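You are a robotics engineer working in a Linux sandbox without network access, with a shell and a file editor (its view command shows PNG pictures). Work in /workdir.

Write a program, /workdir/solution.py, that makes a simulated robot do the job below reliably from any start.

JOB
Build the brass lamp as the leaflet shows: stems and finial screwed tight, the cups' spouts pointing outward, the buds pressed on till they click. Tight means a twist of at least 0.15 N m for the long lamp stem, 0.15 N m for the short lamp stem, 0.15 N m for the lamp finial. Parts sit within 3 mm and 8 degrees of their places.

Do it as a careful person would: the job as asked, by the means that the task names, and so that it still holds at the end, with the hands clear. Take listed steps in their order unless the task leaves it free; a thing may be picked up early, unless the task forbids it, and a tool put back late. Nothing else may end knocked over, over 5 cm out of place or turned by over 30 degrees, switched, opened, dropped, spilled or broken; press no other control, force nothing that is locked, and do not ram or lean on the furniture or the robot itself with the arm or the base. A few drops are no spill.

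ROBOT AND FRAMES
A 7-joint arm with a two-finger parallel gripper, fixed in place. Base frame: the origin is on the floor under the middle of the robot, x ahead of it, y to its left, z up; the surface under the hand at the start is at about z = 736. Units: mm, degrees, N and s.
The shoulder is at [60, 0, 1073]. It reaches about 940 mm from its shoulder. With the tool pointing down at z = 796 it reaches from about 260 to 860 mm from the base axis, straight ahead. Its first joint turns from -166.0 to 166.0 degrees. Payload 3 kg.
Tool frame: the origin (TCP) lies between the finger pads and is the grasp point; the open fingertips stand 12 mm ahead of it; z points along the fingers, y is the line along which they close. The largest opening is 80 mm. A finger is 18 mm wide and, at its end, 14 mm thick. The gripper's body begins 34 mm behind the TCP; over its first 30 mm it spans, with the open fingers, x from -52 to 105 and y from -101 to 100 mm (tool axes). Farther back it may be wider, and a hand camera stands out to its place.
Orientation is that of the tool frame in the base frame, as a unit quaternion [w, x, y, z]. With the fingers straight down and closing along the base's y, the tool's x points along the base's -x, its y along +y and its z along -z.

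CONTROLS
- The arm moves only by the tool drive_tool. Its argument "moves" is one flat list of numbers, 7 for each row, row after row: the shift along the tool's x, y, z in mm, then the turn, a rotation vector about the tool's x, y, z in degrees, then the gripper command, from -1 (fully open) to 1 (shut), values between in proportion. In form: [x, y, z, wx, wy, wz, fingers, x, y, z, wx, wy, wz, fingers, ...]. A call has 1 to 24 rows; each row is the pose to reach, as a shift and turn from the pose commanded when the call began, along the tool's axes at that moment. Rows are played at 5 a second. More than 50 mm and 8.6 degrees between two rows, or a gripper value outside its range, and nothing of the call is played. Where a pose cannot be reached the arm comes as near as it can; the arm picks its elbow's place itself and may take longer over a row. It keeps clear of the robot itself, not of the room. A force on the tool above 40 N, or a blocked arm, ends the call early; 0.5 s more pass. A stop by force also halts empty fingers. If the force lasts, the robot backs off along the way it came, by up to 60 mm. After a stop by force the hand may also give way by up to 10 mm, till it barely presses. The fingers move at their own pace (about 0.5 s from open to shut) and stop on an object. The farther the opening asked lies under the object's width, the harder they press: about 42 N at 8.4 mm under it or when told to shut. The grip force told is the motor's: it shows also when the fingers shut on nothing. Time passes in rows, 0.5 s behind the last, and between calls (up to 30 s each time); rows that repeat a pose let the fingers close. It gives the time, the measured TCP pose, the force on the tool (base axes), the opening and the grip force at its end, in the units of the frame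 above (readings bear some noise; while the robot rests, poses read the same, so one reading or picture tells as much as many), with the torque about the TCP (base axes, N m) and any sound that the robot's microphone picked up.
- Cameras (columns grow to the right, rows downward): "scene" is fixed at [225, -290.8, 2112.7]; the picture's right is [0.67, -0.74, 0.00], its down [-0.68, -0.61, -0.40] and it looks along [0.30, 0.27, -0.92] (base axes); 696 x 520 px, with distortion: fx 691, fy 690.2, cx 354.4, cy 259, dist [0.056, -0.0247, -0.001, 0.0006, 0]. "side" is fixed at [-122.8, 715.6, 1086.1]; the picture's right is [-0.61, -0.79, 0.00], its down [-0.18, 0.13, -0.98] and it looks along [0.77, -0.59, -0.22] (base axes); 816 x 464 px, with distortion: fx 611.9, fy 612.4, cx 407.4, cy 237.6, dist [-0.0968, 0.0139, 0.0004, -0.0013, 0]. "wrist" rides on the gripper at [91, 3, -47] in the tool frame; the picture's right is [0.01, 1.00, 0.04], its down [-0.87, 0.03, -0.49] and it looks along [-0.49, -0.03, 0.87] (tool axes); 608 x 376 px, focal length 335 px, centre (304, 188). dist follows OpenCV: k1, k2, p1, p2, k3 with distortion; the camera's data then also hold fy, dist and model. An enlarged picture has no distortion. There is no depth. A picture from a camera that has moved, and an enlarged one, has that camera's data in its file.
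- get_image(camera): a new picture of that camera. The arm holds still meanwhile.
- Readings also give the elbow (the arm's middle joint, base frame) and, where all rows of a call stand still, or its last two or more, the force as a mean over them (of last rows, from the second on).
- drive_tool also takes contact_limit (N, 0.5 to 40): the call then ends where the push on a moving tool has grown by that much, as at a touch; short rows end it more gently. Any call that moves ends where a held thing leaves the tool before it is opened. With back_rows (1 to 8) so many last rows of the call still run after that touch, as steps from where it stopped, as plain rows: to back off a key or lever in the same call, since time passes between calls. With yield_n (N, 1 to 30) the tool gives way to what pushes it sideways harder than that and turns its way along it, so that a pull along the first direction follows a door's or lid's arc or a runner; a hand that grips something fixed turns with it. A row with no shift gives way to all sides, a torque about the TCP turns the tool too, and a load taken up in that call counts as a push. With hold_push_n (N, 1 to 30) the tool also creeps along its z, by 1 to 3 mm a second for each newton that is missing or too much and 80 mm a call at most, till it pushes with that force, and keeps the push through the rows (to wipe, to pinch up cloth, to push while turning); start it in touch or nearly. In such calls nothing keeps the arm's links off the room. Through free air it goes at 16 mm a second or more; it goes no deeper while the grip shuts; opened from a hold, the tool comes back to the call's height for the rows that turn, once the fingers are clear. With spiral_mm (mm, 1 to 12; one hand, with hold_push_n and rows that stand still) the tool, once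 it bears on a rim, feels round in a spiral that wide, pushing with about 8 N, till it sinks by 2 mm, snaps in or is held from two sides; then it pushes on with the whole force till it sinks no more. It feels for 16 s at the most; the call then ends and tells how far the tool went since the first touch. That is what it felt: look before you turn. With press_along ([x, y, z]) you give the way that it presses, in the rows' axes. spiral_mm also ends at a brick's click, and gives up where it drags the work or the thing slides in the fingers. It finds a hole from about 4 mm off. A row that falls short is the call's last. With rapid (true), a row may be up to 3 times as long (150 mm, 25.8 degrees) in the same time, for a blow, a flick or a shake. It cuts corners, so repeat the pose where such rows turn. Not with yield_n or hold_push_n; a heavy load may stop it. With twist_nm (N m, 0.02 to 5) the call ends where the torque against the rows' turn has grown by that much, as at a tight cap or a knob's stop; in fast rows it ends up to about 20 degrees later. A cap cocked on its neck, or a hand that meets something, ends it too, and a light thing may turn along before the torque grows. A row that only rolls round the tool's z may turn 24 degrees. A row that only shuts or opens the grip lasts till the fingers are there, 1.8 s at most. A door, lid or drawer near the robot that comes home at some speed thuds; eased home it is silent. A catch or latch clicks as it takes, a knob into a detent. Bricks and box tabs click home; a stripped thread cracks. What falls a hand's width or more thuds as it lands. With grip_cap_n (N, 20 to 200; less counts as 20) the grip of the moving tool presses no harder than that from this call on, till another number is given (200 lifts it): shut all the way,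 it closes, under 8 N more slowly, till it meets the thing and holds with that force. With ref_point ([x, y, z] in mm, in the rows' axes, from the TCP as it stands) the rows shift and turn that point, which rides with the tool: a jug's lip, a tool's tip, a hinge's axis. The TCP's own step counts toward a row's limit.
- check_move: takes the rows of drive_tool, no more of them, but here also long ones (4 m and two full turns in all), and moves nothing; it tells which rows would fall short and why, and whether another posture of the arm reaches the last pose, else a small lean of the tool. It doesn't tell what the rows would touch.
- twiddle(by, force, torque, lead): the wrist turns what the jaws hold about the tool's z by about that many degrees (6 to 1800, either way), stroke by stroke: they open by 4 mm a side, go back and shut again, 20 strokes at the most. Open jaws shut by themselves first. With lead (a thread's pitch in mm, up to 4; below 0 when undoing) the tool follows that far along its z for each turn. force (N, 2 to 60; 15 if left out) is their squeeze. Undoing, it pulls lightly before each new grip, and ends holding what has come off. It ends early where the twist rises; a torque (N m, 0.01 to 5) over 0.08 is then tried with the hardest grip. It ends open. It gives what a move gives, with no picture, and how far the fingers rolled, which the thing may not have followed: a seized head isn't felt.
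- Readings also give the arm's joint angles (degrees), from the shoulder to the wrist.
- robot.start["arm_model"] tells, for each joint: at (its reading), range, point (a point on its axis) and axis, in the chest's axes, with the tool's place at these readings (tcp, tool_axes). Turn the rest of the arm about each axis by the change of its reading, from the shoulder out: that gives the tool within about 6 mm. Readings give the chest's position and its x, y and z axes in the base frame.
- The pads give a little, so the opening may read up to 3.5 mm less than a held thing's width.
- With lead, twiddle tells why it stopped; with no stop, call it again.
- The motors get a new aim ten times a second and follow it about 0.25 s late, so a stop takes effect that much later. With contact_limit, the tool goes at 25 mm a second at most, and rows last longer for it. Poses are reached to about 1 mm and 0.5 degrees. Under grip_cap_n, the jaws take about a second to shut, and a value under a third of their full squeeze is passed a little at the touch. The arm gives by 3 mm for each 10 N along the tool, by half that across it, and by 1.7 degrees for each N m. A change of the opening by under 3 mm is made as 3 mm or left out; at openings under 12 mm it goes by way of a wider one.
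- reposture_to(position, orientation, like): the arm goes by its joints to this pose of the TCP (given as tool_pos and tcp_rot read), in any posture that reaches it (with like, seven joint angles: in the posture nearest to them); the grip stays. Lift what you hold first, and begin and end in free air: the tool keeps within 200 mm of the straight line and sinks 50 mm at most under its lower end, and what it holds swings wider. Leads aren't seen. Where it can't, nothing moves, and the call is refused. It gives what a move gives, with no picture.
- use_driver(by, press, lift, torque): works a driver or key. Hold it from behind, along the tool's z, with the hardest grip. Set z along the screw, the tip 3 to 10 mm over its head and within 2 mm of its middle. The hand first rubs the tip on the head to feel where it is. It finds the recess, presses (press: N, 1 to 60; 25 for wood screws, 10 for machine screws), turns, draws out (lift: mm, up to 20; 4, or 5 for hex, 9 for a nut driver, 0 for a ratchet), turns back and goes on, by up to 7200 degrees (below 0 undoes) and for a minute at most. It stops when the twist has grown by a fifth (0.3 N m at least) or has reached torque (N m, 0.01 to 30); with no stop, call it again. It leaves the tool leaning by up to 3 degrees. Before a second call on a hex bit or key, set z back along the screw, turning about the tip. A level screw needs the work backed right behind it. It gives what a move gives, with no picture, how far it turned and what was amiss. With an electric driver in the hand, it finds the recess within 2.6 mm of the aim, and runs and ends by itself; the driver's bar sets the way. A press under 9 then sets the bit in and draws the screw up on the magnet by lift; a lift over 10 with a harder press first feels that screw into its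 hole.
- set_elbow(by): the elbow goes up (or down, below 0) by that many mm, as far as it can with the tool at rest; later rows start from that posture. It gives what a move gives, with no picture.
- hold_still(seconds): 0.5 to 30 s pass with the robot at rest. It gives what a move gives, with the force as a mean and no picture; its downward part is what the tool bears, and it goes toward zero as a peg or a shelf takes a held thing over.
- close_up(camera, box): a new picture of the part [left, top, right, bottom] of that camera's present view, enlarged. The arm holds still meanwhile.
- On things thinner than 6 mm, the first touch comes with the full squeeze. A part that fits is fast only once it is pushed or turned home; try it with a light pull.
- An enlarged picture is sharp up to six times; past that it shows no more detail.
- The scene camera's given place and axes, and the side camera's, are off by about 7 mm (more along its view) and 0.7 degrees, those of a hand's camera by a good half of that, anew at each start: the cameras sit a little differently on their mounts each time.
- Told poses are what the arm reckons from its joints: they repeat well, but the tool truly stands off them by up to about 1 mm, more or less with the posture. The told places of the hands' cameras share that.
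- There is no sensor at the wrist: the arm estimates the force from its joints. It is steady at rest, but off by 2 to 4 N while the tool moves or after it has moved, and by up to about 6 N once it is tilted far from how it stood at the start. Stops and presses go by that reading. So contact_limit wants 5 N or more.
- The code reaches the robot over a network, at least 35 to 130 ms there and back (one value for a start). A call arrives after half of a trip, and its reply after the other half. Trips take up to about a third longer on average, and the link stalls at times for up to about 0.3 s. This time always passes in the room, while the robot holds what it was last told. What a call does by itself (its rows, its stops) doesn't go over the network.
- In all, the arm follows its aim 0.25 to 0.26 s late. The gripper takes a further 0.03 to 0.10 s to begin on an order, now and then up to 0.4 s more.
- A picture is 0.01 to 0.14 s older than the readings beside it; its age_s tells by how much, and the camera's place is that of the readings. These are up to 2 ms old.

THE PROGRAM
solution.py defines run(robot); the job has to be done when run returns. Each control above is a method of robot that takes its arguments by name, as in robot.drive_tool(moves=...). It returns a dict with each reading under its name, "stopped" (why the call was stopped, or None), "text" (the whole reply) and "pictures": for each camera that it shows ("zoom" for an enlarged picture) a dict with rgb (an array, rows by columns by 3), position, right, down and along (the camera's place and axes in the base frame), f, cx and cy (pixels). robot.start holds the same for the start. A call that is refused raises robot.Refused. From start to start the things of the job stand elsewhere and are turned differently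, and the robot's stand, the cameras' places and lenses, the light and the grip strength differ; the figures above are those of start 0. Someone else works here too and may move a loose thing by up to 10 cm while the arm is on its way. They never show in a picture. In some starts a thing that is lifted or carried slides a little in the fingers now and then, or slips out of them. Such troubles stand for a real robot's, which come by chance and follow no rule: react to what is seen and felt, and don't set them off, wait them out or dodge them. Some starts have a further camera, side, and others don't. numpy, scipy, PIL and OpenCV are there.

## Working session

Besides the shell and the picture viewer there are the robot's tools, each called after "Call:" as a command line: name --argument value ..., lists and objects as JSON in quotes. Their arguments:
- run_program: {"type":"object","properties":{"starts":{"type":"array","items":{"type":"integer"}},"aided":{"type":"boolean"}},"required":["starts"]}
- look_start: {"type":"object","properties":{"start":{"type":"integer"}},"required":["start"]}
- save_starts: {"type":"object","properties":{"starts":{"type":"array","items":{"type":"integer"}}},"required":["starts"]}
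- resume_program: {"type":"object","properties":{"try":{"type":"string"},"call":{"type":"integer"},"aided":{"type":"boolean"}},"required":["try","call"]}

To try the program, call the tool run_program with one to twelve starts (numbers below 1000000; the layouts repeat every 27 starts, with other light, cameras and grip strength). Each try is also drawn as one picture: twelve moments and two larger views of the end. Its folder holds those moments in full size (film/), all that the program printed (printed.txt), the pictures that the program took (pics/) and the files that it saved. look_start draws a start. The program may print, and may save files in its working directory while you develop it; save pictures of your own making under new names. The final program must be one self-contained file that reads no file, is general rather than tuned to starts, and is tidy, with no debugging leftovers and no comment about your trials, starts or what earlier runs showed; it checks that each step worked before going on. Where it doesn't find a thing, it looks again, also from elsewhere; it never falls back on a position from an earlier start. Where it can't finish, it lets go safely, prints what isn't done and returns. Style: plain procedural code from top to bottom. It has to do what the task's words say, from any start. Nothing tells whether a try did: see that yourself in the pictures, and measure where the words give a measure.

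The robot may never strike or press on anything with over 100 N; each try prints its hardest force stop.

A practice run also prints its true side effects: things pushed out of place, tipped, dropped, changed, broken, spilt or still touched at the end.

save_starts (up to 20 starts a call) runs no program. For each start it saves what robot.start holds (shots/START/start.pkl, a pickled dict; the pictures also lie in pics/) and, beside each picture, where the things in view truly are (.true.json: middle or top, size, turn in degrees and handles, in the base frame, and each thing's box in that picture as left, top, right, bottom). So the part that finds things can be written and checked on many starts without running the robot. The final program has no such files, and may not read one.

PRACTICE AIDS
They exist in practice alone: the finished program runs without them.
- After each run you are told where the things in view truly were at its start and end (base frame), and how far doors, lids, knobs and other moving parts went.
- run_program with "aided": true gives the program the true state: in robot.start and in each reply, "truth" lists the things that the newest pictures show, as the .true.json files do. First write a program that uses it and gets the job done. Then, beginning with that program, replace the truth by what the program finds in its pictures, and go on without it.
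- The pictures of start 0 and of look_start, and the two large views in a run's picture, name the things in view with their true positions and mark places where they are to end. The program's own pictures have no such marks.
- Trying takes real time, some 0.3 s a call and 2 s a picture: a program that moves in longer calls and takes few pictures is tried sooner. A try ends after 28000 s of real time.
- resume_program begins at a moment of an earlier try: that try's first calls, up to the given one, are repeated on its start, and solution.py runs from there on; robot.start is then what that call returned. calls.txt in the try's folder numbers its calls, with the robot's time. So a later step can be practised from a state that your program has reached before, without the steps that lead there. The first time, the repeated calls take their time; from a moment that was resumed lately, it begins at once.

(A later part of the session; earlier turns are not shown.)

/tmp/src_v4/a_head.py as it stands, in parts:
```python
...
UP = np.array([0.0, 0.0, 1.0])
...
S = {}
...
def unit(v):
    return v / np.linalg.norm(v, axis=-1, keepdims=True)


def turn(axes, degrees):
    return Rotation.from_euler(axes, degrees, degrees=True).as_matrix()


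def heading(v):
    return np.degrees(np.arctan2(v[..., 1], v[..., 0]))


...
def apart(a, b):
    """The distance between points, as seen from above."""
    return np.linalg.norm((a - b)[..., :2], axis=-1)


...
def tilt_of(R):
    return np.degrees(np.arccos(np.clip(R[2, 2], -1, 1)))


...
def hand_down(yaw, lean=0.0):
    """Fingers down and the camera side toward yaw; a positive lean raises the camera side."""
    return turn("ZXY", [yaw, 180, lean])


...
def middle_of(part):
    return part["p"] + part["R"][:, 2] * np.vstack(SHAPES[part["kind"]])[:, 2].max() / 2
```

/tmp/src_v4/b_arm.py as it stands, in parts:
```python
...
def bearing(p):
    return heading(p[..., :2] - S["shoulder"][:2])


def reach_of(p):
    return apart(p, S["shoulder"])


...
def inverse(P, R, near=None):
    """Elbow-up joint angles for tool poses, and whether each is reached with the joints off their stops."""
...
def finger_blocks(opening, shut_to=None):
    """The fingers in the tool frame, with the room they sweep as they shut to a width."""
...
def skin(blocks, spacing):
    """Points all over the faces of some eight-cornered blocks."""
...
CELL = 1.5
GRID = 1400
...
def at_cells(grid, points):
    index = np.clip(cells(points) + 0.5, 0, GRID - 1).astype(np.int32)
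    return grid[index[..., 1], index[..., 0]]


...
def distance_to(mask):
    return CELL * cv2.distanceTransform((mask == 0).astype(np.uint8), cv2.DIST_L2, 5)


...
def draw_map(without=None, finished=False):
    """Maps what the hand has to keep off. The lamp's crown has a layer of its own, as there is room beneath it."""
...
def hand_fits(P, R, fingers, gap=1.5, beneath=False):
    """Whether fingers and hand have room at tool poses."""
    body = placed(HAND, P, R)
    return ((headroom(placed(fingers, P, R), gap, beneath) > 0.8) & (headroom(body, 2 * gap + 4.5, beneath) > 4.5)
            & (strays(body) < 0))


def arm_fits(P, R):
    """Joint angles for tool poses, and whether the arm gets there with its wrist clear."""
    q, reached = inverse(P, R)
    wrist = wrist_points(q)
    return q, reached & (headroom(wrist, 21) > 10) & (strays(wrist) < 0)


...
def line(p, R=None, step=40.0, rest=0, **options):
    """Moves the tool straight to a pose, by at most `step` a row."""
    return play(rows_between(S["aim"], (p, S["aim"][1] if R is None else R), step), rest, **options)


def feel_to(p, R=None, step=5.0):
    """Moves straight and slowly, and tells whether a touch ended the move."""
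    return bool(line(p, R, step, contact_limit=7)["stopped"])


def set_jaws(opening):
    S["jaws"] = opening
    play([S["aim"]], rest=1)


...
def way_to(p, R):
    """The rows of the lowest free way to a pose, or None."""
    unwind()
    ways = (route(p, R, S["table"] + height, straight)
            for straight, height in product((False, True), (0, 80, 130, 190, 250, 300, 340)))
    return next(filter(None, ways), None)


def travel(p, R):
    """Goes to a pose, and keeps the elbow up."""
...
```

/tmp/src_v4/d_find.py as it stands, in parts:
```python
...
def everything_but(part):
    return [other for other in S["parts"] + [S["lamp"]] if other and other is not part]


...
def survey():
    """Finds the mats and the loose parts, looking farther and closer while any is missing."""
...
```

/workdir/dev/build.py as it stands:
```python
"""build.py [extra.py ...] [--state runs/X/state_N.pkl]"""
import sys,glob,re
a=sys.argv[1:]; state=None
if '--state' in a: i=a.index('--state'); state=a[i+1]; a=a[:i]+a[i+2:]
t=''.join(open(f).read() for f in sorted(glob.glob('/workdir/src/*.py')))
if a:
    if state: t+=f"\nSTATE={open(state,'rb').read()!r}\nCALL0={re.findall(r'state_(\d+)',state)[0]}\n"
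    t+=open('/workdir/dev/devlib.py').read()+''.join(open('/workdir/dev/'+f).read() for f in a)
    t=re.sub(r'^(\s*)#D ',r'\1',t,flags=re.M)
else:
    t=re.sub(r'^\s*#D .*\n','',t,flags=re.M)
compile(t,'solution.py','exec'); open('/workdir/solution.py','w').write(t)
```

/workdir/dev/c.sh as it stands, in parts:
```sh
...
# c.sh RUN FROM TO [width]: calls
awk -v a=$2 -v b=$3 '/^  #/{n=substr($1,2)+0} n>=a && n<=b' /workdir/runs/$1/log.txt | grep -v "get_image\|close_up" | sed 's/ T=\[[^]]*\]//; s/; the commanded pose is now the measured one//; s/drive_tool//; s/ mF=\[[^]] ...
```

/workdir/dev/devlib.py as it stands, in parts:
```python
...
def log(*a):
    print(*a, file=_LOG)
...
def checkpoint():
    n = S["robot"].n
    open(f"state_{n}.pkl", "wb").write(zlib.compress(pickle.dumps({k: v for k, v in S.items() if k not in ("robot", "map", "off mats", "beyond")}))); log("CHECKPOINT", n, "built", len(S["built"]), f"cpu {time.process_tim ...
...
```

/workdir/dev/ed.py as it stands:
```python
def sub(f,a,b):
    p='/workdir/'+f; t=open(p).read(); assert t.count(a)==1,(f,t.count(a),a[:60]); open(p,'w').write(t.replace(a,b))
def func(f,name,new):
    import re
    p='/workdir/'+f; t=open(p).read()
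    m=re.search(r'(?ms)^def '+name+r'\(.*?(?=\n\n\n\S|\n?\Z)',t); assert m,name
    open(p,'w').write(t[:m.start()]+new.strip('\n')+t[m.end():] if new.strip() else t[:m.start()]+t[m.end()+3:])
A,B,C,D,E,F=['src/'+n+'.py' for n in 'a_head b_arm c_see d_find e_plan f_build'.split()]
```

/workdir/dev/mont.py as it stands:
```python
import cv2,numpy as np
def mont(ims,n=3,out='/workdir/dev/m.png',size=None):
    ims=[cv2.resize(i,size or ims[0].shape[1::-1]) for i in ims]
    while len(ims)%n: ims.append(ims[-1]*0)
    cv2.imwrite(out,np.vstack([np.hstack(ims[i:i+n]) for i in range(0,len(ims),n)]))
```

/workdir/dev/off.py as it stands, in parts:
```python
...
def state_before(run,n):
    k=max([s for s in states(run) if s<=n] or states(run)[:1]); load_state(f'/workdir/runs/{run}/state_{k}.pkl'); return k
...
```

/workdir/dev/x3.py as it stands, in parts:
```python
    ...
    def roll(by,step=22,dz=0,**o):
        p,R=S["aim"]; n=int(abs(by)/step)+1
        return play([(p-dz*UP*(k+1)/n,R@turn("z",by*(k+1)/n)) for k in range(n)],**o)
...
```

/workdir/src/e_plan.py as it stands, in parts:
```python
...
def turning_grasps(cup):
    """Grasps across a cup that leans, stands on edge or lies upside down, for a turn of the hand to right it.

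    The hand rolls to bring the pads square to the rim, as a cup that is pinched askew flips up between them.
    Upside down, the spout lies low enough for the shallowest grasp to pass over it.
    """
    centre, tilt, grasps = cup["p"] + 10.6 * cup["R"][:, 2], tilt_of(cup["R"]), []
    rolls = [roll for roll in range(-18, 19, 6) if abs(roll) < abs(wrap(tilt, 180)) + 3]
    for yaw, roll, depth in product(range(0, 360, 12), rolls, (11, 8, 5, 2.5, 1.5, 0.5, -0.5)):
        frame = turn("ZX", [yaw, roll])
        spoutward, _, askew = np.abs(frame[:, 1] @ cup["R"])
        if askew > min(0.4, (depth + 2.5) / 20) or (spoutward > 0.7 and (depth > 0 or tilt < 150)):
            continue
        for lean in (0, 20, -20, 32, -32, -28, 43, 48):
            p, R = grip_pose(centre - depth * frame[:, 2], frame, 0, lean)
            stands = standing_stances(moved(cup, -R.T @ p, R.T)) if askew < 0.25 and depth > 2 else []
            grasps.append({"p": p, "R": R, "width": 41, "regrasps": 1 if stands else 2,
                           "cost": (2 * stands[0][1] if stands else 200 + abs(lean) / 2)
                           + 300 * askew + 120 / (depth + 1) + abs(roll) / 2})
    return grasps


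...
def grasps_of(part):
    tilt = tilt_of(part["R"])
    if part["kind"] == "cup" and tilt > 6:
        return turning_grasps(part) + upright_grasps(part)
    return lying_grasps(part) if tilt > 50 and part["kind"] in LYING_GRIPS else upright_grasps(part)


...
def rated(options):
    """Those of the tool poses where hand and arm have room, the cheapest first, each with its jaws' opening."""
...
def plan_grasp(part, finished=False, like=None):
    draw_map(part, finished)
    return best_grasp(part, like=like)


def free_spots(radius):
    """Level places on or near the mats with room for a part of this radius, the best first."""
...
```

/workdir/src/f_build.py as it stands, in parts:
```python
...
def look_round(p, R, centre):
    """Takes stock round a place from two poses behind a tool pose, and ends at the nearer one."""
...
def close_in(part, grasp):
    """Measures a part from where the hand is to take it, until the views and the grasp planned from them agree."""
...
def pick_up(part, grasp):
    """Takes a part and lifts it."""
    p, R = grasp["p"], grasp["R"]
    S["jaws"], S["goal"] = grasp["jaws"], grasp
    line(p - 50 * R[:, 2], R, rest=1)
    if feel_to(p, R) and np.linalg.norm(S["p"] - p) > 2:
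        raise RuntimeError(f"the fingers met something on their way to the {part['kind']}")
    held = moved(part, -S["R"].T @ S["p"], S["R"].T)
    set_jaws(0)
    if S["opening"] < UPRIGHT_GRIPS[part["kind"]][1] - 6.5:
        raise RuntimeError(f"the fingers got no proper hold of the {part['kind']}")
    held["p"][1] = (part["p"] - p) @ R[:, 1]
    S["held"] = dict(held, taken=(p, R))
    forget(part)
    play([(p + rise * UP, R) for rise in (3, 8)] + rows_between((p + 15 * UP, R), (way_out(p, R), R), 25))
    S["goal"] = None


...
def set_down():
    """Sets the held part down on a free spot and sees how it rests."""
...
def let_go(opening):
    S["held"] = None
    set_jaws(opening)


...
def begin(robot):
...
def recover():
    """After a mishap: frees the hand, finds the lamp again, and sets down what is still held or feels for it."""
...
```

```bash
cd /workdir/dev && python3 - <<'E'
from ed import *
sub(E,"if askew < 0.25 and depth > 2 else []","if askew < min(0.25, depth / 20) else []")
sub(F,'''    set_jaws(0)
    #D log("NOTE take hold", kind, S["opening"])
    return abs(S["opening"] - width) < 5
''','''    set_jaws(width - 8)
    #D log("NOTE take hold", kind, S["opening"])
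    if abs(S["opening"] - width) > 5:
        return False
    set_jaws(0)
    return True
''')
E
cat > x11.py <<'E'

def _nearest(kind, p):
    c = [q for q in S["parts"] if q["kind"] == kind and apart(q["p"], p) < 80]
    if not c: raise RuntimeError("hook: part is gone")
    return min(c, key=lambda q: apart(q["p"], p))
def _take(part, keep):
    def plan():
        draw_map(part); r = rated([g for g in grasps_of(part) if keep(g)])
        if not r: raise RuntimeError("hook: no grasp")
        return r[0]
    g = plan(); S["jaws"] = 60; look_round(g["p"], g["R"], middle_of(part)); g = plan()
    travel(g["p"] - 60 * g["R"][:, 2], g["R"]); pick_up(part, g)
def _see(kind, spot):
    S["jaws"] = 70; R = hand_down(bearing(spot) + 180); look_round(spot + 20 * UP, R, spot); return _nearest(kind, spot)
def _lean(g): return np.degrees(np.arcsin(g["R"][2, 0]))
def _flip(cup):
    _take(cup, lambda g: _lean(g) > 40); draw_map()
    for spot in free_spots(45):
        for yaw in range(0, 360, 20):
            p, R = spot + 42 * UP, hand_down(yaw, 74)
            if arm_fits(p, R)[1][0] and arm_fits(p + 90 * UP, R)[1][0] and hand_fits(p, R, skin(finger_blocks(60), 10), 6) and way_to(p + 90 * UP, R):
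                travel(p + 90 * UP, R); feel_to(p, R, step=8); let_go(60); line(p + 90 * UP); return _see("cup", spot)
    raise RuntimeError("hook: no flip")
def _edge(rng):
    draw_map(finished=True); out = []; room = distance_to(S["map"][0][0] > S["floor"])
    for c in cv2.findContours(S["floor"], cv2.RETR_EXTERNAL, cv2.CHAIN_APPROX_SIMPLE)[0]:
        B = (cv2.boxPoints(cv2.minAreaRect(c)) - GRID / 2) * CELL + S["shoulder"][:2]; B = np.column_stack([B, np.full(4, S["table"])])
        for a, b in zip(B, np.roll(B, 1, 0)):
            n = unit((a + b) / 2 - B.mean(0))
            out += [(e, n) for e in np.linspace(a, b, 12)[2:-2] if 420 < reach_of(e) < 720 and at_cells(room, e) > 70]
    return out[rng.integers(len(out))]
def _place(part, s, rng):
    kind = part["kind"]
    _take(part, lambda g: tilt_of(g["R"]) > 175 and g["width"] in (14.8, 39.9, 41))
    for _ in range(40):
        e, n = _edge(rng); held = S["held"]; R = hand_down(0)
        want = heading(n) + rng.choice([90, -90]) + rng.uniform(-12, 12)
        R = turn("z", want - heading(R @ held["R"][:, 0 if kind == "cup" else 2])) @ R
        p = e + s * n - R @ middle_of(held); p[2] = S["table"] + 12 + (12 if kind == "cup" else 9.5)
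        if arm_fits(p, R)[1][0] and way_to(p + 70 * UP, R): break
    travel(p + 70 * UP, R); feel_to(p, R); let_go(S["opening"] + 14); line(p + 70 * UP, R, step=20)
    part = _see(kind, e + s * n); log("HOOK placed", kind, f"want {s} got {(middle_of(part) - e) @ n:.1f} tilt {tilt_of(part['R']):.0f}")
    return part
def run(robot):
    begin(robot); rng = np.random.default_rng(int(S["p"][0] * 10))
    for kind, flip, s in [("cup", 1, 23), ("bud", 0, 8), ("cup", 1, 9), ("cup", 0, 9), ("bud", 0, 7), ("cup", 1, 15), ("cup", 0, 5), ("bud", 0, 9)]:
        try:
            if S["upset"]: recover()
            if S["stale"]: survey()
            checkpoint(); S["failed"] = []
            c = [q for q in S["parts"] if q["kind"] == kind and (tilt_of(q["R"]) < 6 if kind == "cup" else abs(tilt_of(q["R"]) - 90) < 5)]
            c = [q for q in c if reach_of(q["p"]) < 770 and apart(q["p"], S["lamp"]["p"]) > 130]
            if not c: continue
            part = max(c, key=lambda q: min(apart(q["p"], o["p"]) for o in everything_but(q)))
            part = _place(_flip(part) if flip else part, s, rng); checkpoint()
            for k in range(5):
                grasp = plan_grasp(part)
                if not grasp or not grasp["regrasps"]: break
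                grasp = close_in(part, grasp); pick_up(part, grasp)
                log("HOOK   took", f"tilt {tilt_of(part['R']):.0f} rg {grasp['regrasps']} cost {grasp['cost']:.0f} w {grasp['width']} op {S['opening']} lean {_lean(grasp):.0f} line", (grasp["R"][:, 1] @ part["R"]).round(2))
                set_down(); part = _nearest(kind, S["p"] + 60 * S["R"][:, 2])
            log("HOOK   result", "ok" if grasp and not grasp["regrasps"] else "STUCK", k)
        except (RuntimeError, robot.Refused) as mishap:
            log("HOOK   MISHAP", mishap, [f.name for f in traceback.extract_tb(mishap.__traceback__)][1:]); S["upset"], S["goal"] = True, None
E
cd .. && python3 dev/build.py x11.py
```

```text
(no output)
```

Call:
run_program --starts '[192,225,222,226,227,213]' --aided true

```text
start 192: the program ran to its end; ended at 492 s after 345 calls; force stops 0; side effects: none; picture: runs/040_start192/film.png
truly, at the start (base frame, mm): lamp foot middle [418.0, 464.0, 778.0], turned 33.0 degrees; round drip dish middle [683.0, 508.0, 761.0], turned 142.0 degrees; five-armed lamp branch middle [157.0, 785.0, 768.0], turned 165.0 degrees; five-lipped oil bowl middle [790.0, 424.0, 761.0], turned 142.0 degrees; spouted oil cup middle [579.0, 315.0, 760.0], turned -145.0 degrees; spouted oil cup middle [802.0, 240.0, 752.0], turned 39.0 degrees; spouted oil cup middle [538.0, 222.0, 752.0], turned 106.0 degrees; spouted oil cup middle [584.0, 390.0, 760.0], turned -122.0 degrees; spouted oil cup middle [706.0, 129.0, 752.0], turned -55.0 degrees; long lamp stem middle [373.0, 566.0, 760.0], turned -27.0 degrees; short lamp stem middle [254.0, 677.0, 765.0], turned 54.0 degrees; lamp finial middle [351.0, 731.0, 767.0], turned 133.0 degrees;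 lamp bud middle [612.0, 468.0, 764.0], turned 142.0 degrees; lamp bud middle [651.0, 437.0, 764.0], turned 142.0 degrees; lamp bud middle [691.0, 406.0, 764.0], turned 142.0 degrees; lamp bud middle [803.0, 289.0, 752.0], turned -59.0 degrees
truly, at the end (base frame, mm): lamp foot middle [418.0, 464.0, 778.0], turned 33.0 degrees; round drip dish middle [683.0, 508.0, 761.0], turned 142.0 degrees; five-armed lamp branch middle [157.0, 785.0, 768.0], turned 165.0 degrees; five-lipped oil bowl middle [790.0, 424.0, 761.0], turned 142.0 degrees; spouted oil cup middle [579.0, 315.0, 760.0], turned -145.0 degrees; spouted oil cup middle [802.0, 240.0, 752.0], turned 39.0 degrees; spouted oil cup middle [538.0, 222.0, 752.0], turned 106.0 degrees; spouted oil cup middle [584.0, 390.0, 760.0], turned -122.0 degrees; spouted oil cup middle [130.0, 515.0, 752.0], turned -18.0 degrees; long lamp stem middle [373.0, 566.0, 760.0], turned -27.0 degrees; short lamp stem middle [254.0, 677.0, 765.0], turned 54.0 degrees; lamp finial middle [351.0, 731.0, 767.0], turned 133.0 degrees; lamp bud middle [612.0, 468.0, 764.0], turned 142.0 degrees; lamp bud middle [651.0, 437.0, 764.0], turned 142.0 degrees; lamp bud middle [691.0, 406.0, 764.0], turned 142.0 degrees; lamp bud middle [803.0, 289.0, 752.0], turned -59.0 degrees

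start 225: the program ran to its end; ended at 915 s after 624 calls; force stops 0; side effects: none; picture: runs/040_start225/film.png
truly, at the start (base frame, mm): lamp foot middle [494.0, 315.0, 764.0], turned -90.0 degrees; round drip dish middle [765.0, 297.0, 747.0], turned 126.0 degrees; five-armed lamp branch middle [412.0, 693.0, 754.0], turned -98.0 degrees; five-lipped oil bowl middle [917.0, 161.0, 747.0], turned 167.0 degrees; spouted oil cup middle [655.0, 159.0, 746.0], turned 118.0 degrees; spouted oil cup middle [712.0, 62.0, 746.0], turned -144.0 degrees; spouted oil cup middle [695.0, -19.0, 744.0], turned -6.0 degrees; spouted oil cup middle [558.0, 173.0, 746.0], turned 86.0 degrees; spouted oil cup middle [782.0, 4.0, 738.0], turned -4.0 degrees; long lamp stem middle [437.0, 440.0, 746.0], turned 94.0 degrees; short lamp stem middle [427.0, 541.0, 752.0], turned -19.0 degrees; lamp finial middle [574.0, 645.0, 753.0], turned 171.0 degrees; lamp bud middle [633.0, 260.0, 747.0], turned 153.0 degrees; lamp bud middle [837.0, 133.0, 747.0], turned 94.0 degrees; lamp bud middle [744.0, 197.0, 750.0], turned 126.0 degrees; lamp bud middle [781.0, 115.0, 747.0], turned 133.0 degrees
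truly, at the end (base frame, mm): lamp foot middle [494.0, 315.0, 764.0], turned -90.0 degrees; round drip dish middle [765.0, 297.0, 747.0], turned 126.0 degrees; five-armed lamp branch middle [413.0, 693.0, 754.0], turned -98.0 degrees; five-lipped oil bowl middle [917.0, 161.0, 747.0], turned 167.0 degrees; spouted oil cup middle [305.0, 460.0, 738.0], turned -73.0 degrees; spouted oil cup middle [712.0, 62.0, 746.0], turned -144.0 degrees; spouted oil cup middle [695.0, -19.0, 744.0], turned -6.0 degrees; spouted oil cup middle [558.0, 173.0, 746.0], turned 86.0 degrees; spouted oil cup middle [186.0, 563.0, 738.0], turned -142.0 degrees; long lamp stem middle [437.0, 440.0, 746.0], turned 94.0 degrees; short lamp stem middle [427.0, 541.0, 752.0], turned -18.0 degrees; lamp finial middle [574.0, 645.0, 753.0], turned 172.0 degrees; lamp bud middle [194.0, 424.0, 742.0], turned 65.0 degrees; lamp bud middle [837.0, 133.0, 747.0], turned 94.0 degrees; lamp bud middle [744.0, 197.0, 750.0], turned 126.0 degrees; lamp bud middle [566.0, 32.0, 742.0], turned 166.0 degrees

start 222: the program ran to its end; ended at 691 s after 503 calls; force stops 0; side effects: none; picture: runs/040_start222/film.png
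truly, at the start (base frame, mm): lamp foot middle [567.0, 356.0, 769.0], turned 133.0 degrees; round drip dish middle [790.0, 253.0, 752.0], turned 125.0 degrees; five-armed lamp branch middle [502.0, 612.0, 759.0], turned -138.0 degrees; five-lipped oil bowl middle [923.0, 129.0, 752.0], turned 23.0 degrees; spouted oil cup middle [500.0, 67.0, 743.0], turned -118.0 degrees; spouted oil cup middle [690.0, 113.0, 751.0], turned -116.0 degrees; spouted oil cup middle [537.0, -21.0, 743.0], turned 97.0 degrees; spouted oil cup middle [666.0, 208.0, 751.0], turned 133.0 degrees; spouted oil cup middle [769.0, -56.0, 743.0], turned 36.0 degrees; long lamp stem middle [390.0, 498.0, 759.0], turned 163.0 degrees; short lamp stem middle [505.0, 484.0, 757.0], turned -143.0 degrees; lamp finial middle [695.0, 459.0, 750.0], turned -47.0 degrees; lamp bud middle [584.0, 188.0, 752.0], turned -157.0 degrees; lamp bud middle [794.0, 101.0, 752.0], turned -119.0 degrees; lamp bud middle [663.0, 247.0, 752.0], turned 60.0 degrees; lamp bud middle [879.0, 46.0, 744.0], turned -45.0 degrees
truly, at the end (base frame, mm): lamp foot middle [567.0, 356.0, 769.0], turned 133.0 degrees; round drip dish middle [790.0, 253.0, 752.0], turned 125.0 degrees; five-armed lamp branch middle [502.0, 612.0, 759.0], turned -138.0 degrees; five-lipped oil bowl middle [923.0, 129.0, 752.0], turned 23.0 degrees; spouted oil cup middle [500.0, 67.0, 743.0], turned -118.0 degrees; spouted oil cup middle [690.0, 113.0, 751.0], turned -116.0 degrees; spouted oil cup middle [537.0, -21.0, 743.0], turned 97.0 degrees; spouted oil cup middle [666.0, 208.0, 751.0], turned 133.0 degrees; spouted oil cup middle [244.0, 401.0, 743.0], turned -78.0 degrees; long lamp stem middle [390.0, 498.0, 759.0], turned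 136.0 degrees; short lamp stem middle [505.0, 484.0, 757.0], turned -143.0 degrees; lamp finial middle [695.0, 459.0, 750.0], turned -47.0 degrees; lamp bud middle [355.0, 249.0, 747.0], turned -54.0 degrees; lamp bud middle [794.0, 101.0, 752.0], turned -119.0 degrees; lamp bud middle [663.0, 247.0, 752.0], turned 60.0 degrees; lamp bud middle [879.0, 46.0, 744.0], turned -45.0 degrees

start 226: the program ran to its end; ended at 742 s after 530 calls; force stops 0; side effects: none; picture: runs/040_start226/film.png
truly, at the start (base frame, mm): lamp foot middle [690.0, -18.0, 783.0], turned 88.0 degrees; round drip dish middle [754.0, -214.0, 765.0], turned 87.0 degrees; five-armed lamp branch middle [713.0, 319.0, 773.0], turned 2.0 degrees; five-lipped oil bowl middle [786.0, -428.0, 765.0], turned -82.0 degrees; spouted oil cup middle [489.0, -253.0, 757.0], turned -31.0 degrees; spouted oil cup middle [608.0, -384.0, 765.0], turned 54.0 degrees; spouted oil cup middle [571.0, -463.0, 757.0], turned -27.0 degrees; spouted oil cup middle [604.0, -194.0, 765.0], turned -52.0 degrees; spouted oil cup middle [336.0, -278.0, 757.0], turned -137.0 degrees; long lamp stem middle [545.0, 155.0, 773.0], turned 72.0 degrees; short lamp stem middle [622.0, 142.0, 794.0], turned 174.0 degrees; lamp finial middle [772.0, 113.0, 772.0], turned 27.0 degrees; lamp bud middle [711.0, -344.0, 765.0], turned 122.0 degrees; lamp bud middle [639.0, -265.0, 765.0], turned 47.0 degrees; lamp bud middle [546.0, -172.0, 765.0], turned 92.0 degrees; lamp bud middle [544.0, -136.0, 765.0], turned 114.0 degrees
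truly, at the end (base frame, mm): lamp foot middle [690.0, -18.0, 783.0], turned 88.0 degrees; round drip dish middle [754.0, -214.0, 765.0], turned 87.0 degrees; five-armed lamp branch middle [713.0, 319.0, 773.0], turned 2.0 degrees; five-lipped oil bowl middle [787.0, -428.0, 765.0], turned -82.0 degrees; spouted oil cup middle [489.0, -253.0, 757.0], turned -31.0 degrees; spouted oil cup middle [608.0, -384.0, 765.0], turned 55.0 degrees; spouted oil cup middle [571.0, -463.0, 757.0], turned -27.0 degrees; spouted oil cup middle [604.0, -194.0, 765.0], turned -52.0 degrees; spouted oil cup middle [487.0, 261.0, 757.0], turned 177.0 degrees; long lamp stem middle [545.0, 155.0, 773.0], turned 69.0 degrees; short lamp stem middle [622.0, 142.0, 794.0], turned 174.0 degrees; lamp finial middle [772.0, 113.0, 772.0], turned 27.0 degrees; lamp bud middle [424.0, -126.0, 760.0], turned -155.0 degrees; lamp bud middle [427.0, 41.0, 760.0], turned -135.0 degrees; lamp bud middle [546.0, -172.0, 765.0], turned 92.0 degrees; lamp bud middle [544.0, -136.0, 765.0], turned 114.0 degrees

start 227: the program ran to its end; ended at 667 s after 468 calls; force stops 0; side effects: none; picture: runs/040_start227/film.png
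truly, at the start (base frame, mm): lamp foot middle [494.0, 427.0, 765.0], turned 127.0 degrees; round drip dish middle [714.0, 348.0, 748.0], turned 127.0 degrees; five-armed lamp branch middle [333.0, 759.0, 755.0], turned 148.0 degrees; five-lipped oil bowl middle [796.0, 239.0, 748.0], turned 127.0 degrees; spouted oil cup middle [582.0, 177.0, 747.0], turned 23.0 degrees; spouted oil cup middle [675.0, 190.0, 747.0], turned -31.0 degrees; spouted oil cup middle [566.0, 29.0, 739.0], turned 76.0 degrees; spouted oil cup middle [584.0, 279.0, 747.0], turned -103.0 degrees; spouted oil cup middle [759.0, 49.0, 739.0], turned -105.0 degrees; long lamp stem middle [272.0, 478.0, 747.0], turned 132.0 degrees; short lamp stem middle [432.0, 527.0, 751.0], turned -122.0 degrees; lamp finial middle [576.0, 521.0, 746.0], turned 87.0 degrees; lamp bud middle [742.0, 139.0, 748.0], turned -43.0 degrees; lamp bud middle [759.0, 187.0, 748.0], turned -166.0 degrees; lamp bud middle [817.0, 179.0, 748.0], turned -43.0 degrees; lamp bud middle [900.0, 177.0, 739.0], turned 41.0 degrees
truly, at the end (base frame, mm): lamp foot middle [494.0, 427.0, 765.0], turned 127.0 degrees; round drip dish middle [714.0, 348.0, 748.0], turned 127.0 degrees; five-armed lamp branch middle [333.0, 759.0, 755.0], turned 148.0 degrees; five-lipped oil bowl middle [796.0, 239.0, 748.0], turned 127.0 degrees; spouted oil cup middle [582.0, 177.0, 747.0], turned 23.0 degrees; spouted oil cup middle [675.0, 190.0, 747.0], turned -31.0 degrees; spouted oil cup middle [203.0, 600.0, 744.0], turned 124.0 degrees; spouted oil cup middle [424.0, 190.0, 739.0], turned 176.0 degrees; spouted oil cup middle [759.0, 49.0, 739.0], turned -105.0 degrees; long lamp stem middle [272.0, 478.0, 747.0], turned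 132.0 degrees; short lamp stem middle [432.0, 527.0, 751.0], turned -122.0 degrees; lamp finial middle [576.0, 521.0, 746.0], turned 87.0 degrees; lamp bud middle [743.0, 140.0, 747.0], turned 41.0 degrees; lamp bud middle [759.0, 185.0, 747.0], turned -104.0 degrees; lamp bud middle [818.0, 180.0, 747.0], turned 43.0 degrees; lamp bud middle [900.0, 177.0, 739.0], turned 41.0 degrees

start 213: the program ran to its end; ended at 854 s after 605 calls; force stops 0; side effects: none; picture: runs/040_start213/film.png
truly, at the start (base frame, mm): lamp foot middle [609.0, -12.0, 767.0], turned -180.0 degrees; round drip dish middle [719.0, -227.0, 750.0], turned 81.0 degrees; five-armed lamp branch middle [719.0, 327.0, 757.0], turned 83.0 degrees; five-lipped oil bowl middle [727.0, -437.0, 750.0], turned -145.0 degrees; spouted oil cup middle [556.0, -236.0, 749.0], turned 129.0 degrees; spouted oil cup middle [360.0, -388.0, 741.0], turned 5.0 degrees; spouted oil cup middle [349.0, -235.0, 741.0], turned 142.0 degrees; spouted oil cup middle [452.0, -229.0, 741.0], turned -46.0 degrees; spouted oil cup middle [442.0, -442.0, 741.0], turned -78.0 degrees; long lamp stem middle [560.0, 119.0, 757.0], turned -110.0 degrees; short lamp stem middle [659.0, 157.0, 755.0], turned 93.0 degrees; lamp finial middle [767.0, 160.0, 756.0], turned 54.0 degrees; lamp bud middle [588.0, -182.0, 750.0], turned 176.0 degrees; lamp bud middle [562.0, -134.0, 750.0], turned 38.0 degrees; lamp bud middle [497.0, -154.0, 750.0], turned 159.0 degrees; lamp bud middle [571.0, -378.0, 750.0], turned -55.0 degrees
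truly, at the end (base frame, mm): lamp foot middle [609.0, -12.0, 767.0], turned -180.0 degrees; round drip dish middle [719.0, -227.0, 750.0], turned 81.0 degrees; five-armed lamp branch middle [719.0, 327.0, 757.0], turned 83.0 degrees; five-lipped oil bowl middle [727.0, -437.0, 750.0], turned -145.0 degrees; spouted oil cup middle [556.0, -236.0, 749.0], turned 129.0 degrees; spouted oil cup middle [471.0, 270.0, 741.0], turned -31.0 degrees; spouted oil cup middle [349.0, -235.0, 741.0], turned 142.0 degrees; spouted oil cup middle [452.0, -229.0, 741.0], turned -46.0 degrees; spouted oil cup middle [398.0, -388.0, 741.0], turned 124.0 degrees; long lamp stem middle [564.0, 117.0, 756.0], turned -27.0 degrees; short lamp stem middle [659.0, 157.0, 755.0], turned 93.0 degrees; lamp finial middle [767.0, 160.0, 756.0], turned 54.0 degrees; lamp bud middle [587.0, -180.0, 750.0], turned 116.0 degrees; lamp bud middle [562.0, -133.0, 750.0], turned 102.0 degrees; lamp bud middle [600.0, 249.0, 753.0], turned -35.0 degrees; lamp bud middle [537.0, -357.0, 753.0], turned -2.0 degrees
```

```bash
cd /workdir && python3 dev/build.py; for d in $(ls -d runs/04*_start*); do echo == $d; grep HOOK $d/log.txt | cut -c6-140 | tr '\n' ';' | sed 's/;placed/\nplaced/g; s/  */ /g'; echo; done
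```

```text
== runs/040_start192
 MISHAP hook: no flip ['_flip']; MISHAP the cup left the fingers ['_flip', '_take', 'pick_up', 'play']; MISHAP the fingers got no proper hold of the cup ['_place', '_take', 'pick_up']; MISHAP hook: no flip ['_flip']
placed cup want 5 got 11.0 tilt 23; took tilt 21 rg 1 cost 110 w 41 op 37.7 lean 0 line [-0.66 0.75 -0.05]; result ok 1;
== runs/040_start213
 MISHAP hook: no flip ['_flip']; MISHAP the bud left the fingers ['_place', '_take', 'pick_up', 'play']; MISHAP hook: no flip ['_flip']
placed cup want 9 got 10.0 tilt 25; took tilt 27 rg 1 cost 136 w 41 op 36.9 lean 31 line [-0.61 -0.78 0.11]; result ok 1
placed bud want 7 got 8.6 tilt 90; took tilt 90 rg 2 cost 270 w 22.0 op 20.5 lean 0 line [-0. -0. -1.]; took tilt 90 rg 1 cost 103 w 14.8 op 13.7 lean 43 line [-0. 1. -0.]; result ok 2; MISHAP hook: no flip ['_flip']
placed cup want 5 got 8.8 tilt 29; took tilt 33 rg 1 cost 131 w 41 op 37.2 lean 19 line [ 0.69 -0.72 -0.06]; result ok 1
placed bud want 9 got 13.6 tilt 122; took tilt 122 rg 2 cost 244 w 23.0 op 20.5 lean 20 line [ 0.5 0.34 -0.8 ]; took tilt 90 rg 1 cost 97 w 14.8 op 14.1 lean 43 line [0. 1. 0.]; result ok 2;
== runs/040_start222
 MISHAP hook: no flip ['_flip']
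placed bud want 8 got 13.2 tilt 90; took tilt 90 rg 2 cost 263 w 23.0 op 21.7 lean 20 line [-0. 0.34 0.94]; took tilt 90 rg 1 cost 92 w 14.8 op 13.9 lean 48 line [-0. 1. -0.]; result ok 2; MISHAP hook: no flip ['_flip']
placed cup want 9 got 9.7 tilt 22; took tilt 19 rg 1 cost 109 w 41 op 37.5 lean 0 line [-0.62 0.78 -0.06]; result ok 1; MISHAP hook: no grasp ['_place', '_take', 'plan']; MISHAP hook: no flip ['_flip']
placed cup want 5 got 8.8 tilt 28; took tilt 31 rg 1 cost 168 w 41 op 37.5 lean -20 line [ 0.61 -0.79 0.12]; result ok 1; MISHAP hook: no grasp ['_place', '_take', 'plan'];
== runs/040_start225
 MISHAP hook: no flip ['_flip']
placed bud want 8 got 14.8 tilt 90; took tilt 90 rg 2 cost 250 w 22.0 op 20.7 lean 0 line [0. 0. 1.]; took tilt 90 rg 1 cost 101 w 14.8 op 13.7 lean 48 line [0. 1. 0.]; result ok 2; MISHAP hook: no flip ['_flip']; MISHAP the cup left the fingers ['_place', '_take', 'pick_up', 'play']
placed bud want 7 got 8.6 tilt 90; took tilt 90 rg 2 cost 308 w 23.0 op 21.4 lean -20 line [-0. -0.34 0.94]; took tilt 90 rg 1 cost 100 w 14.8 op 13.7 lean 48 line [0. 1. 0.]; result ok 2; MISHAP hook: no grasp ['_flip', '_take', 'plan']
placed cup want 5 got 7.1 tilt 28; took tilt 28 rg 1 cost 173 w 41 op 37.8 lean -0 line [ 0.65 0.75 -0.11]; result ok 1
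placed bud want 9 got 8.5 tilt 90; took tilt 90 rg 2 cost 269 w 22.0 op 20.7 lean 0 line [ 0. 0. -1.]; took tilt 90 rg 1 cost 96 w 14.8 op 13.7 lean 43 line [-0. 1. -0.]; result ok 2;
== runs/040_start226
 MISHAP hook: no flip ['_flip']
placed bud want 8 got 9.2 tilt 122; took tilt 122 rg 2 cost 260 w 15.0 op 12.6 lean 0 line [-0.18 0.98 -0.11]; took tilt 90 rg 1 cost 96 w 14.8 op 13.4 lean 48 line [-0. 1. -0.]; result ok 2; MISHAP hook: no flip ['_flip']
placed cup want 9 got 9.9 tilt 21; took tilt 30 rg 1 cost 156 w 41 op 37.0 lean 20 line [-0.62 -0.76 0.17]; result ok 1
placed bud want 7 got 13.4 tilt 90; took tilt 90 rg 2 cost 253 w 23.0 op 21.2 lean 20 line [ 0. -0.34 0.94]; took tilt 90 rg 1 cost 99 w 14.8 op 13.4 lean 48 line [-0. 1. -0.]; result ok 2; MISHAP hook: no flip ['_flip']; MISHAP the fingers got no proper hold of the cup ['_place', '_take', 'pick_up']; MISHAP hook: no grasp ['_place', '_take', 'plan'];
== runs/040_start227
 MISHAP hook: no flip ['_flip']; MISHAP hook: no grasp ['_place', '_take', 'plan']; MISHAP hook: no flip ['_flip']
placed cup want 9 got 12.3 tilt 16; MISHAP the cup left the fingers ['pick_up', 'play']; MISHAP hook: no grasp ['_place', '_take', 'plan']; MISHAP hook: no flip ['_flip']
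placed cup want 5 got 9.8 tilt 25; took tilt 24 rg 1 cost 122 w 41 op 37.2 lean -0 line [ 0.59 0.81 -0.05]; result ok 1; MISHAP hook: no grasp ['_place', '_take', 'plan'];
```

```bash
cd /workdir && grep -B5 "MISHAP the cup left" runs/040_start227/log.txt | sed -E 's/; the commanded pose is now the measured one//; s/ m?[TF]=\[[^]]*\]//g; s/ q=.*//' | cut -c1-200; cd dev; cat > t31.py <<'E'
from off import *
state_before('040_start192',100); draw_map()
for h,lean in ((42,74),(55,74),(70,74),(45,68),(55,68)):
    n=np.zeros(4,int)
    for spot in free_spots(45)[:6]:
        for yaw in range(0,360,20):
            p,R=spot+h*UP,hand_down(yaw,lean); a=inverse(p,R)[1][0]; b=a and arm_fits(p,R)[1][0] and arm_fits(p+90*UP,R)[1][0]; c=b and hand_fits(p,R,skin(finger_blocks(60),10),6)
            n+=[a,b,c,bool(c and way_to(p+90*UP,R))]
    print(h,lean,n)
E
python3 t31.py
```

```text
PICK cup [204.5  596.03 737.88] tilt 12 score 0.93 {'p': array([202.05, 592.13, 754.66]), 'width': 39.9, 'regrasps': 1, 'cost': 89.19923716530067, 'jaws': 51.9} 12.985535445536385
  #269 drive_tool n=2 to=[-2.1,-3.5,10.8,-3.6,1.7,-1.3,-0.3] -> t=383.6 p=[196.3,601.7,803.3] op=51.9 gf=0.1
  #270 drive_tool contact_limit=7 n=10 to=[-0.1,-0.2,50.0,0.0,-0.1,-0.1,-0.3] -> t=386.1 p=[202.6,592.4,754.4] op=51.9 gf=0.0
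  #271 drive_tool n=2 to=[0.0,0.0,0.0,0.0,0.0,0.0,1.0] -> t=387.5 p=[202.3,592.5,754.3] op=37.5 gf=28.2
  #272 drive_tool n=7 to=[3.0,-1.6,-124.7,0.0,-0.1,-0.1,1.0] -> stopped=stopped in row 5: the held thing left the tool t=389.0 p=[195.1,602.7,824.6] op=0.0 gf=17.8
HOOK   MISHAP the cup left the fingers ['pick_up', 'play']
42 74 [78 50  0  0]
55 74 [78 62 62 62]
70 74 [78 65 65 65]
45 68 [77 67 65 65]
55 68 [77 69 69 69]
```

```bash
cd /workdir && python3 - <<'E'
t=open('dev/x11.py').read()
t=t.replace('spot + 42 * UP','spot + 55 * UP')
t=t.replace('[("cup", 1, 23), ("bud", 0, 8), ("cup", 1, 9), ("cup", 0, 9), ("bud", 0, 7), ("cup", 1, 15), ("cup", 0, 5), ("bud", 0, 9)]','[("cup", 1, s) for s in (23, 9, 15, 4, 21, 18)]')
open('dev/x11.py','w').write(t)
E
python3 dev/build.py x11.py
```

```text
(no output)
```

Call:
run_program --starts '[192,222,226,213]' --aided true

```text
start 192: the program ran to its end; ended at 751 s after 479 calls; force stops 0; side effects: none; picture: runs/041_start192/film.png
truly, at the start (base frame, mm): lamp foot middle [418.0, 464.0, 778.0], turned 33.0 degrees; round drip dish middle [683.0, 508.0, 761.0], turned 142.0 degrees; five-armed lamp branch middle [157.0, 785.0, 768.0], turned 165.0 degrees; five-lipped oil bowl middle [790.0, 424.0, 761.0], turned 142.0 degrees; spouted oil cup middle [579.0, 315.0, 760.0], turned -145.0 degrees; spouted oil cup middle [802.0, 240.0, 752.0], turned 39.0 degrees; spouted oil cup middle [538.0, 222.0, 752.0], turned 106.0 degrees; spouted oil cup middle [584.0, 390.0, 760.0], turned -122.0 degrees; spouted oil cup middle [706.0, 129.0, 752.0], turned -55.0 degrees; long lamp stem middle [373.0, 566.0, 760.0], turned -27.0 degrees; short lamp stem middle [254.0, 677.0, 765.0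], turned 54.0 degrees; lamp finial middle [351.0, 731.0, 767.0], turned 133.0 degrees; lamp bud middle [612.0, 468.0, 764.0], turned 142.0 degrees; lamp bud middle [651.0, 437.0, 764.0], turned 142.0 degrees; lamp bud middle [691.0, 406.0, 764.0], turned 142.0 degrees; lamp bud middle [803.0, 289.0, 752.0], turned -59.0 degrees
truly, at the end (base frame, mm): lamp foot middle [418.0, 464.0, 778.0], turned 33.0 degrees; round drip dish middle [683.0, 508.0, 761.0], turned 142.0 degrees; five-armed lamp branch middle [157.0, 785.0, 768.0], turned 165.0 degrees; five-lipped oil bowl middle [790.0, 424.0, 761.0], turned 142.0 degrees; spouted oil cup middle [579.0, 315.0, 760.0], turned -145.0 degrees; spouted oil cup middle [802.0, 240.0, 752.0], turned 39.0 degrees; spouted oil cup middle [46.0, 577.0, 752.0], turned 95.0 degrees; spouted oil cup middle [584.0, 390.0, 760.0], turned -122.0 degrees; spouted oil cup middle [622.0, 221.0, 752.0], turned 138.0 degrees; long lamp stem middle [373.0, 566.0, 760.0], turned -27.0 degrees; short lamp stem middle [254.0, 677.0, 765.0], turned 54.0 degrees; lamp finial middle [351.0, 731.0, 767.0], turned 133.0 degrees; lamp bud middle [612.0, 468.0, 764.0], turned 142.0 degrees; lamp bud middle [651.0, 437.0, 764.0], turned 142.0 degrees; lamp bud middle [691.0, 406.0, 764.0], turned 142.0 degrees; lamp bud middle [803.0, 289.0, 752.0], turned -59.0 degrees

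start 222: the program ran to its end; ended at 541 s after 368 calls; force stops 0; side effects: none; picture: runs/041_start222/film.png
truly, at the start (base frame, mm): lamp foot middle [567.0, 356.0, 769.0], turned 133.0 degrees; round drip dish middle [790.0, 253.0, 752.0], turned 125.0 degrees; five-armed lamp branch middle [502.0, 612.0, 759.0], turned -138.0 degrees; five-lipped oil bowl middle [923.0, 129.0, 752.0], turned 23.0 degrees; spouted oil cup middle [500.0, 67.0, 743.0], turned -118.0 degrees; spouted oil cup middle [690.0, 113.0, 751.0], turned -116.0 degrees; spouted oil cup middle [537.0, -21.0, 743.0], turned 97.0 degrees; spouted oil cup middle [666.0, 208.0, 751.0], turned 133.0 degrees; spouted oil cup middle [769.0, -56.0, 743.0], turned 36.0 degrees; long lamp stem middle [390.0, 498.0, 759.0], turned 163.0 degrees; short lamp stem middle [505.0, 484.0, 757.0], turned -143.0 degrees; lamp finial middle [695.0, 459.0, 750.0], turned -47.0 degrees; lamp bud middle [584.0, 188.0, 752.0], turned -157.0 degrees; lamp bud middle [794.0, 101.0, 752.0], turned -119.0 degrees; lamp bud middle [663.0, 247.0, 752.0], turned 60.0 degrees; lamp bud middle [879.0, 46.0, 744.0], turned -45.0 degrees
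truly, at the end (base frame, mm): lamp foot middle [567.0, 356.0, 769.0], turned 133.0 degrees; round drip dish middle [790.0, 253.0, 752.0], turned 125.0 degrees; five-armed lamp branch middle [502.0, 612.0, 759.0], turned -138.0 degrees; five-lipped oil bowl middle [923.0, 129.0, 752.0], turned 23.0 degrees; spouted oil cup middle [500.0, 67.0, 743.0], turned -118.0 degrees; spouted oil cup middle [690.0, 113.0, 751.0], turned -116.0 degrees; spouted oil cup middle [537.0, -21.0, 743.0], turned 97.0 degrees; spouted oil cup middle [666.0, 208.0, 751.0], turned 133.0 degrees; spouted oil cup middle [670.0, -88.0, 743.0], turned 164.0 degrees; long lamp stem middle [390.0, 498.0, 759.0], turned 144.0 degrees; short lamp stem middle [505.0, 484.0, 757.0], turned -143.0 degrees; lamp finial middle [695.0, 459.0, 750.0], turned -47.0 degrees; lamp bud middle [584.0, 188.0, 752.0], turned -157.0 degrees; lamp bud middle [794.0, 102.0, 752.0], turned -119.0 degrees; lamp bud middle [663.0, 247.0, 752.0], turned 60.0 degrees; lamp bud middle [879.0, 46.0, 744.0], turned -45.0 degrees

start 226: the program ran to its end; ended at 559 s after 383 calls; force stops 0; side effects: none; picture: runs/041_start226/film.png
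truly, at the start (base frame, mm): lamp foot middle [690.0, -18.0, 783.0], turned 88.0 degrees; round drip dish middle [754.0, -214.0, 765.0], turned 87.0 degrees; five-armed lamp branch middle [713.0, 319.0, 773.0], turned 2.0 degrees; five-lipped oil bowl middle [786.0, -428.0, 765.0], turned -82.0 degrees; spouted oil cup middle [489.0, -253.0, 757.0], turned -31.0 degrees; spouted oil cup middle [608.0, -384.0, 765.0], turned 54.0 degrees; spouted oil cup middle [571.0, -463.0, 757.0], turned -27.0 degrees; spouted oil cup middle [604.0, -194.0, 765.0], turned -52.0 degrees; spouted oil cup middle [336.0, -278.0, 757.0], turned -137.0 degrees; long lamp stem middle [545.0, 155.0, 773.0], turned 72.0 degrees; short lamp stem middle [622.0, 142.0, 794.0], turned 174.0 degrees; lamp finial middle [772.0, 113.0, 772.0], turned 27.0 degrees; lamp bud middle [711.0, -344.0, 765.0], turned 122.0 degrees; lamp bud middle [639.0, -265.0, 765.0], turned 47.0 degrees; lamp bud middle [546.0, -172.0, 765.0], turned 92.0 degrees; lamp bud middle [544.0, -136.0, 765.0], turned 114.0 degrees
truly, at the end (base frame, mm): lamp foot middle [690.0, -18.0, 783.0], turned 88.0 degrees; round drip dish middle [754.0, -214.0, 765.0], turned 87.0 degrees; five-armed lamp branch middle [713.0, 319.0, 773.0], turned 2.0 degrees; five-lipped oil bowl middle [786.0, -428.0, 765.0], turned -82.0 degrees; spouted oil cup middle [441.0, -310.0, 774.0], turned 55.0 degrees; spouted oil cup middle [608.0, -384.0, 765.0], turned 54.0 degrees; spouted oil cup middle [571.0, -463.0, 757.0], turned -27.0 degrees; spouted oil cup middle [604.0, -194.0, 765.0], turned -52.0 degrees; spouted oil cup middle [508.0, 51.0, 757.0], turned 13.0 degrees; long lamp stem middle [545.0, 155.0, 773.0], turned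 71.0 degrees; short lamp stem middle [622.0, 142.0, 794.0], turned 174.0 degrees; lamp finial middle [772.0, 113.0, 772.0], turned 27.0 degrees; lamp bud middle [711.0, -344.0, 765.0], turned 122.0 degrees; lamp bud middle [639.0, -265.0, 765.0], turned 47.0 degrees; lamp bud middle [546.0, -172.0, 765.0], turned 92.0 degrees; lamp bud middle [544.0, -136.0, 765.0], turned 114.0 degrees

start 213: the program ran to its end; ended at 812 s after 523 calls; force stops 0; side effects: none; picture: runs/041_start213/film.png
truly, at the start (base frame, mm): lamp foot middle [609.0, -12.0, 767.0], turned -180.0 degrees; round drip dish middle [719.0, -227.0, 750.0], turned 81.0 degrees; five-armed lamp branch middle [719.0, 327.0, 757.0], turned 83.0 degrees; five-lipped oil bowl middle [727.0, -437.0, 750.0], turned -145.0 degrees; spouted oil cup middle [556.0, -236.0, 749.0], turned 129.0 degrees; spouted oil cup middle [360.0, -388.0, 741.0], turned 5.0 degrees; spouted oil cup middle [349.0, -235.0, 741.0], turned 142.0 degrees; spouted oil cup middle [452.0, -229.0, 741.0], turned -46.0 degrees; spouted oil cup middle [442.0, -442.0, 741.0], turned -78.0 degrees; long lamp stem middle [560.0, 119.0, 757.0], turned -110.0 degrees; short lamp stem middle [659.0, 157.0, 755.0], turned 93.0 degrees; lamp finial middle [767.0, 160.0, 756.0], turned 54.0 degrees; lamp bud middle [588.0, -182.0, 750.0], turned 176.0 degrees; lamp bud middle [562.0, -134.0, 750.0], turned 38.0 degrees; lamp bud middle [497.0, -154.0, 750.0], turned 159.0 degrees; lamp bud middle [571.0, -378.0, 750.0], turned -55.0 degrees
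truly, at the end (base frame, mm): lamp foot middle [609.0, -12.0, 767.0], turned -180.0 degrees; round drip dish middle [719.0, -227.0, 750.0], turned 81.0 degrees; five-armed lamp branch middle [719.0, 327.0, 757.0], turned 83.0 degrees; five-lipped oil bowl middle [727.0, -437.0, 750.0], turned -145.0 degrees; spouted oil cup middle [556.0, -236.0, 749.0], turned 129.0 degrees; spouted oil cup middle [526.0, 234.0, 741.0], turned -96.0 degrees; spouted oil cup middle [441.0, -313.0, 741.0], turned 80.0 degrees; spouted oil cup middle [452.0, -229.0, 741.0], turned -46.0 degrees; spouted oil cup middle [414.0, 358.0, 741.0], turned -126.0 degrees; long lamp stem middle [560.0, 119.0, 757.0], turned -119.0 degrees; short lamp stem middle [659.0, 157.0, 755.0], turned 93.0 degrees; lamp finial middle [767.0, 160.0, 756.0], turned 54.0 degrees; lamp bud middle [587.0, -180.0, 750.0], turned 116.0 degrees; lamp bud middle [562.0, -132.0, 750.0], turned 102.0 degrees; lamp bud middle [497.0, -152.0, 750.0], turned 89.0 degrees; lamp bud middle [570.0, -379.0, 750.0], turned -137.0 degrees
```

```bash
cd /workdir && python3 dev/build.py; for d in $(ls -d runs/041*_start*); do echo == $d; grep HOOK $d/log.txt | cut -c6-140 | tr '\n' ';' | sed 's/;placed/\nplaced/g; s/  */ /g; s/ w [0-9.]* / /g; s/ cost [0-9]*//g'; echo; done
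```

```text
== runs/041_start192
 MISHAP the cup left the fingers ['_place', '_take', 'pick_up', 'play']; MISHAP hook: part is gone ['_flip', '_see', '_nearest']
placed cup want 15 got 21.5 tilt 0; result ok 0
placed cup want 4 got 6.3 tilt 161; took tilt 159 rg 2 op 37.4 lean 0 line [-0.62 -0.76 -0.19]; took tilt 180 rg 1 op 38.0 lean 48 line [-0.4 -0.92 0. ]; result ok 2; MISHAP hook: part is gone ['_flip', '_see', '_nearest']
placed cup want 18 got 19.8 tilt 0; result ok 0;
== runs/041_start213
 MISHAP the cup left the fingers ['_flip', '_take', 'pick_up', 'play']; MISHAP hook: part is gone ['_flip', '_see', '_nearest']
placed cup want 15 got 20.4 tilt 180; took tilt 180 rg 2 op 38.0 lean 0 line [-1. -0.08 0. ]; took tilt 180 rg 1 op 37.6 lean 48 line [ 0.14 0.99 -0. ]; took tilt 180 rg 1 op 36.9 lean 48 line [-0. 1. -0.]; result ok 3
placed cup want 4 got 6.6 tilt 159; took tilt 160 rg 2 op 37.6 lean 43 line [0.65 0.74 0.18]; result ok 1
placed cup want 21 got 20.3 tilt 0; result ok 0
placed cup want 18 got 18.7 tilt 0; result ok 0;
== runs/041_start222
placed cup want 23 got 22.2 tilt 0; result ok 0
placed cup want 9 got 10.3 tilt 25; took tilt 27 rg 1 op 37.8 lean -20 line [ 0.63 -0.78 0.07]; result ok 1
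placed cup want 15 got 20.0 tilt 0; result ok 0
placed cup want 4 got 7.6 tilt 34; took tilt 37 rg 1 op 38.1 lean 0 line [ 0.69 -0.72 -0.05]; result ok 1; MISHAP hook: no grasp ['_flip', '_take', 'plan']; MISHAP hook: no grasp ['_flip', '_take', 'plan'];
== runs/041_start226
placed cup want 23 got 25.0 tilt 0; result ok 0
placed cup want 9 got 9.4 tilt 25; took tilt 33 rg 1 op 36.5 lean 30 line [ 0.62 -0.77 -0.12]; result ok 1; MISHAP the cup left the fingers ['_place', '_take', 'pick_up', 'play']; MISHAP hook: no grasp ['_place', '_take', 'plan']
placed cup want 21 got 21.3 tilt 0; result ok 0; MISHAP the cup left the fingers ['_flip', '_take', 'pick_up', 'play'];
```

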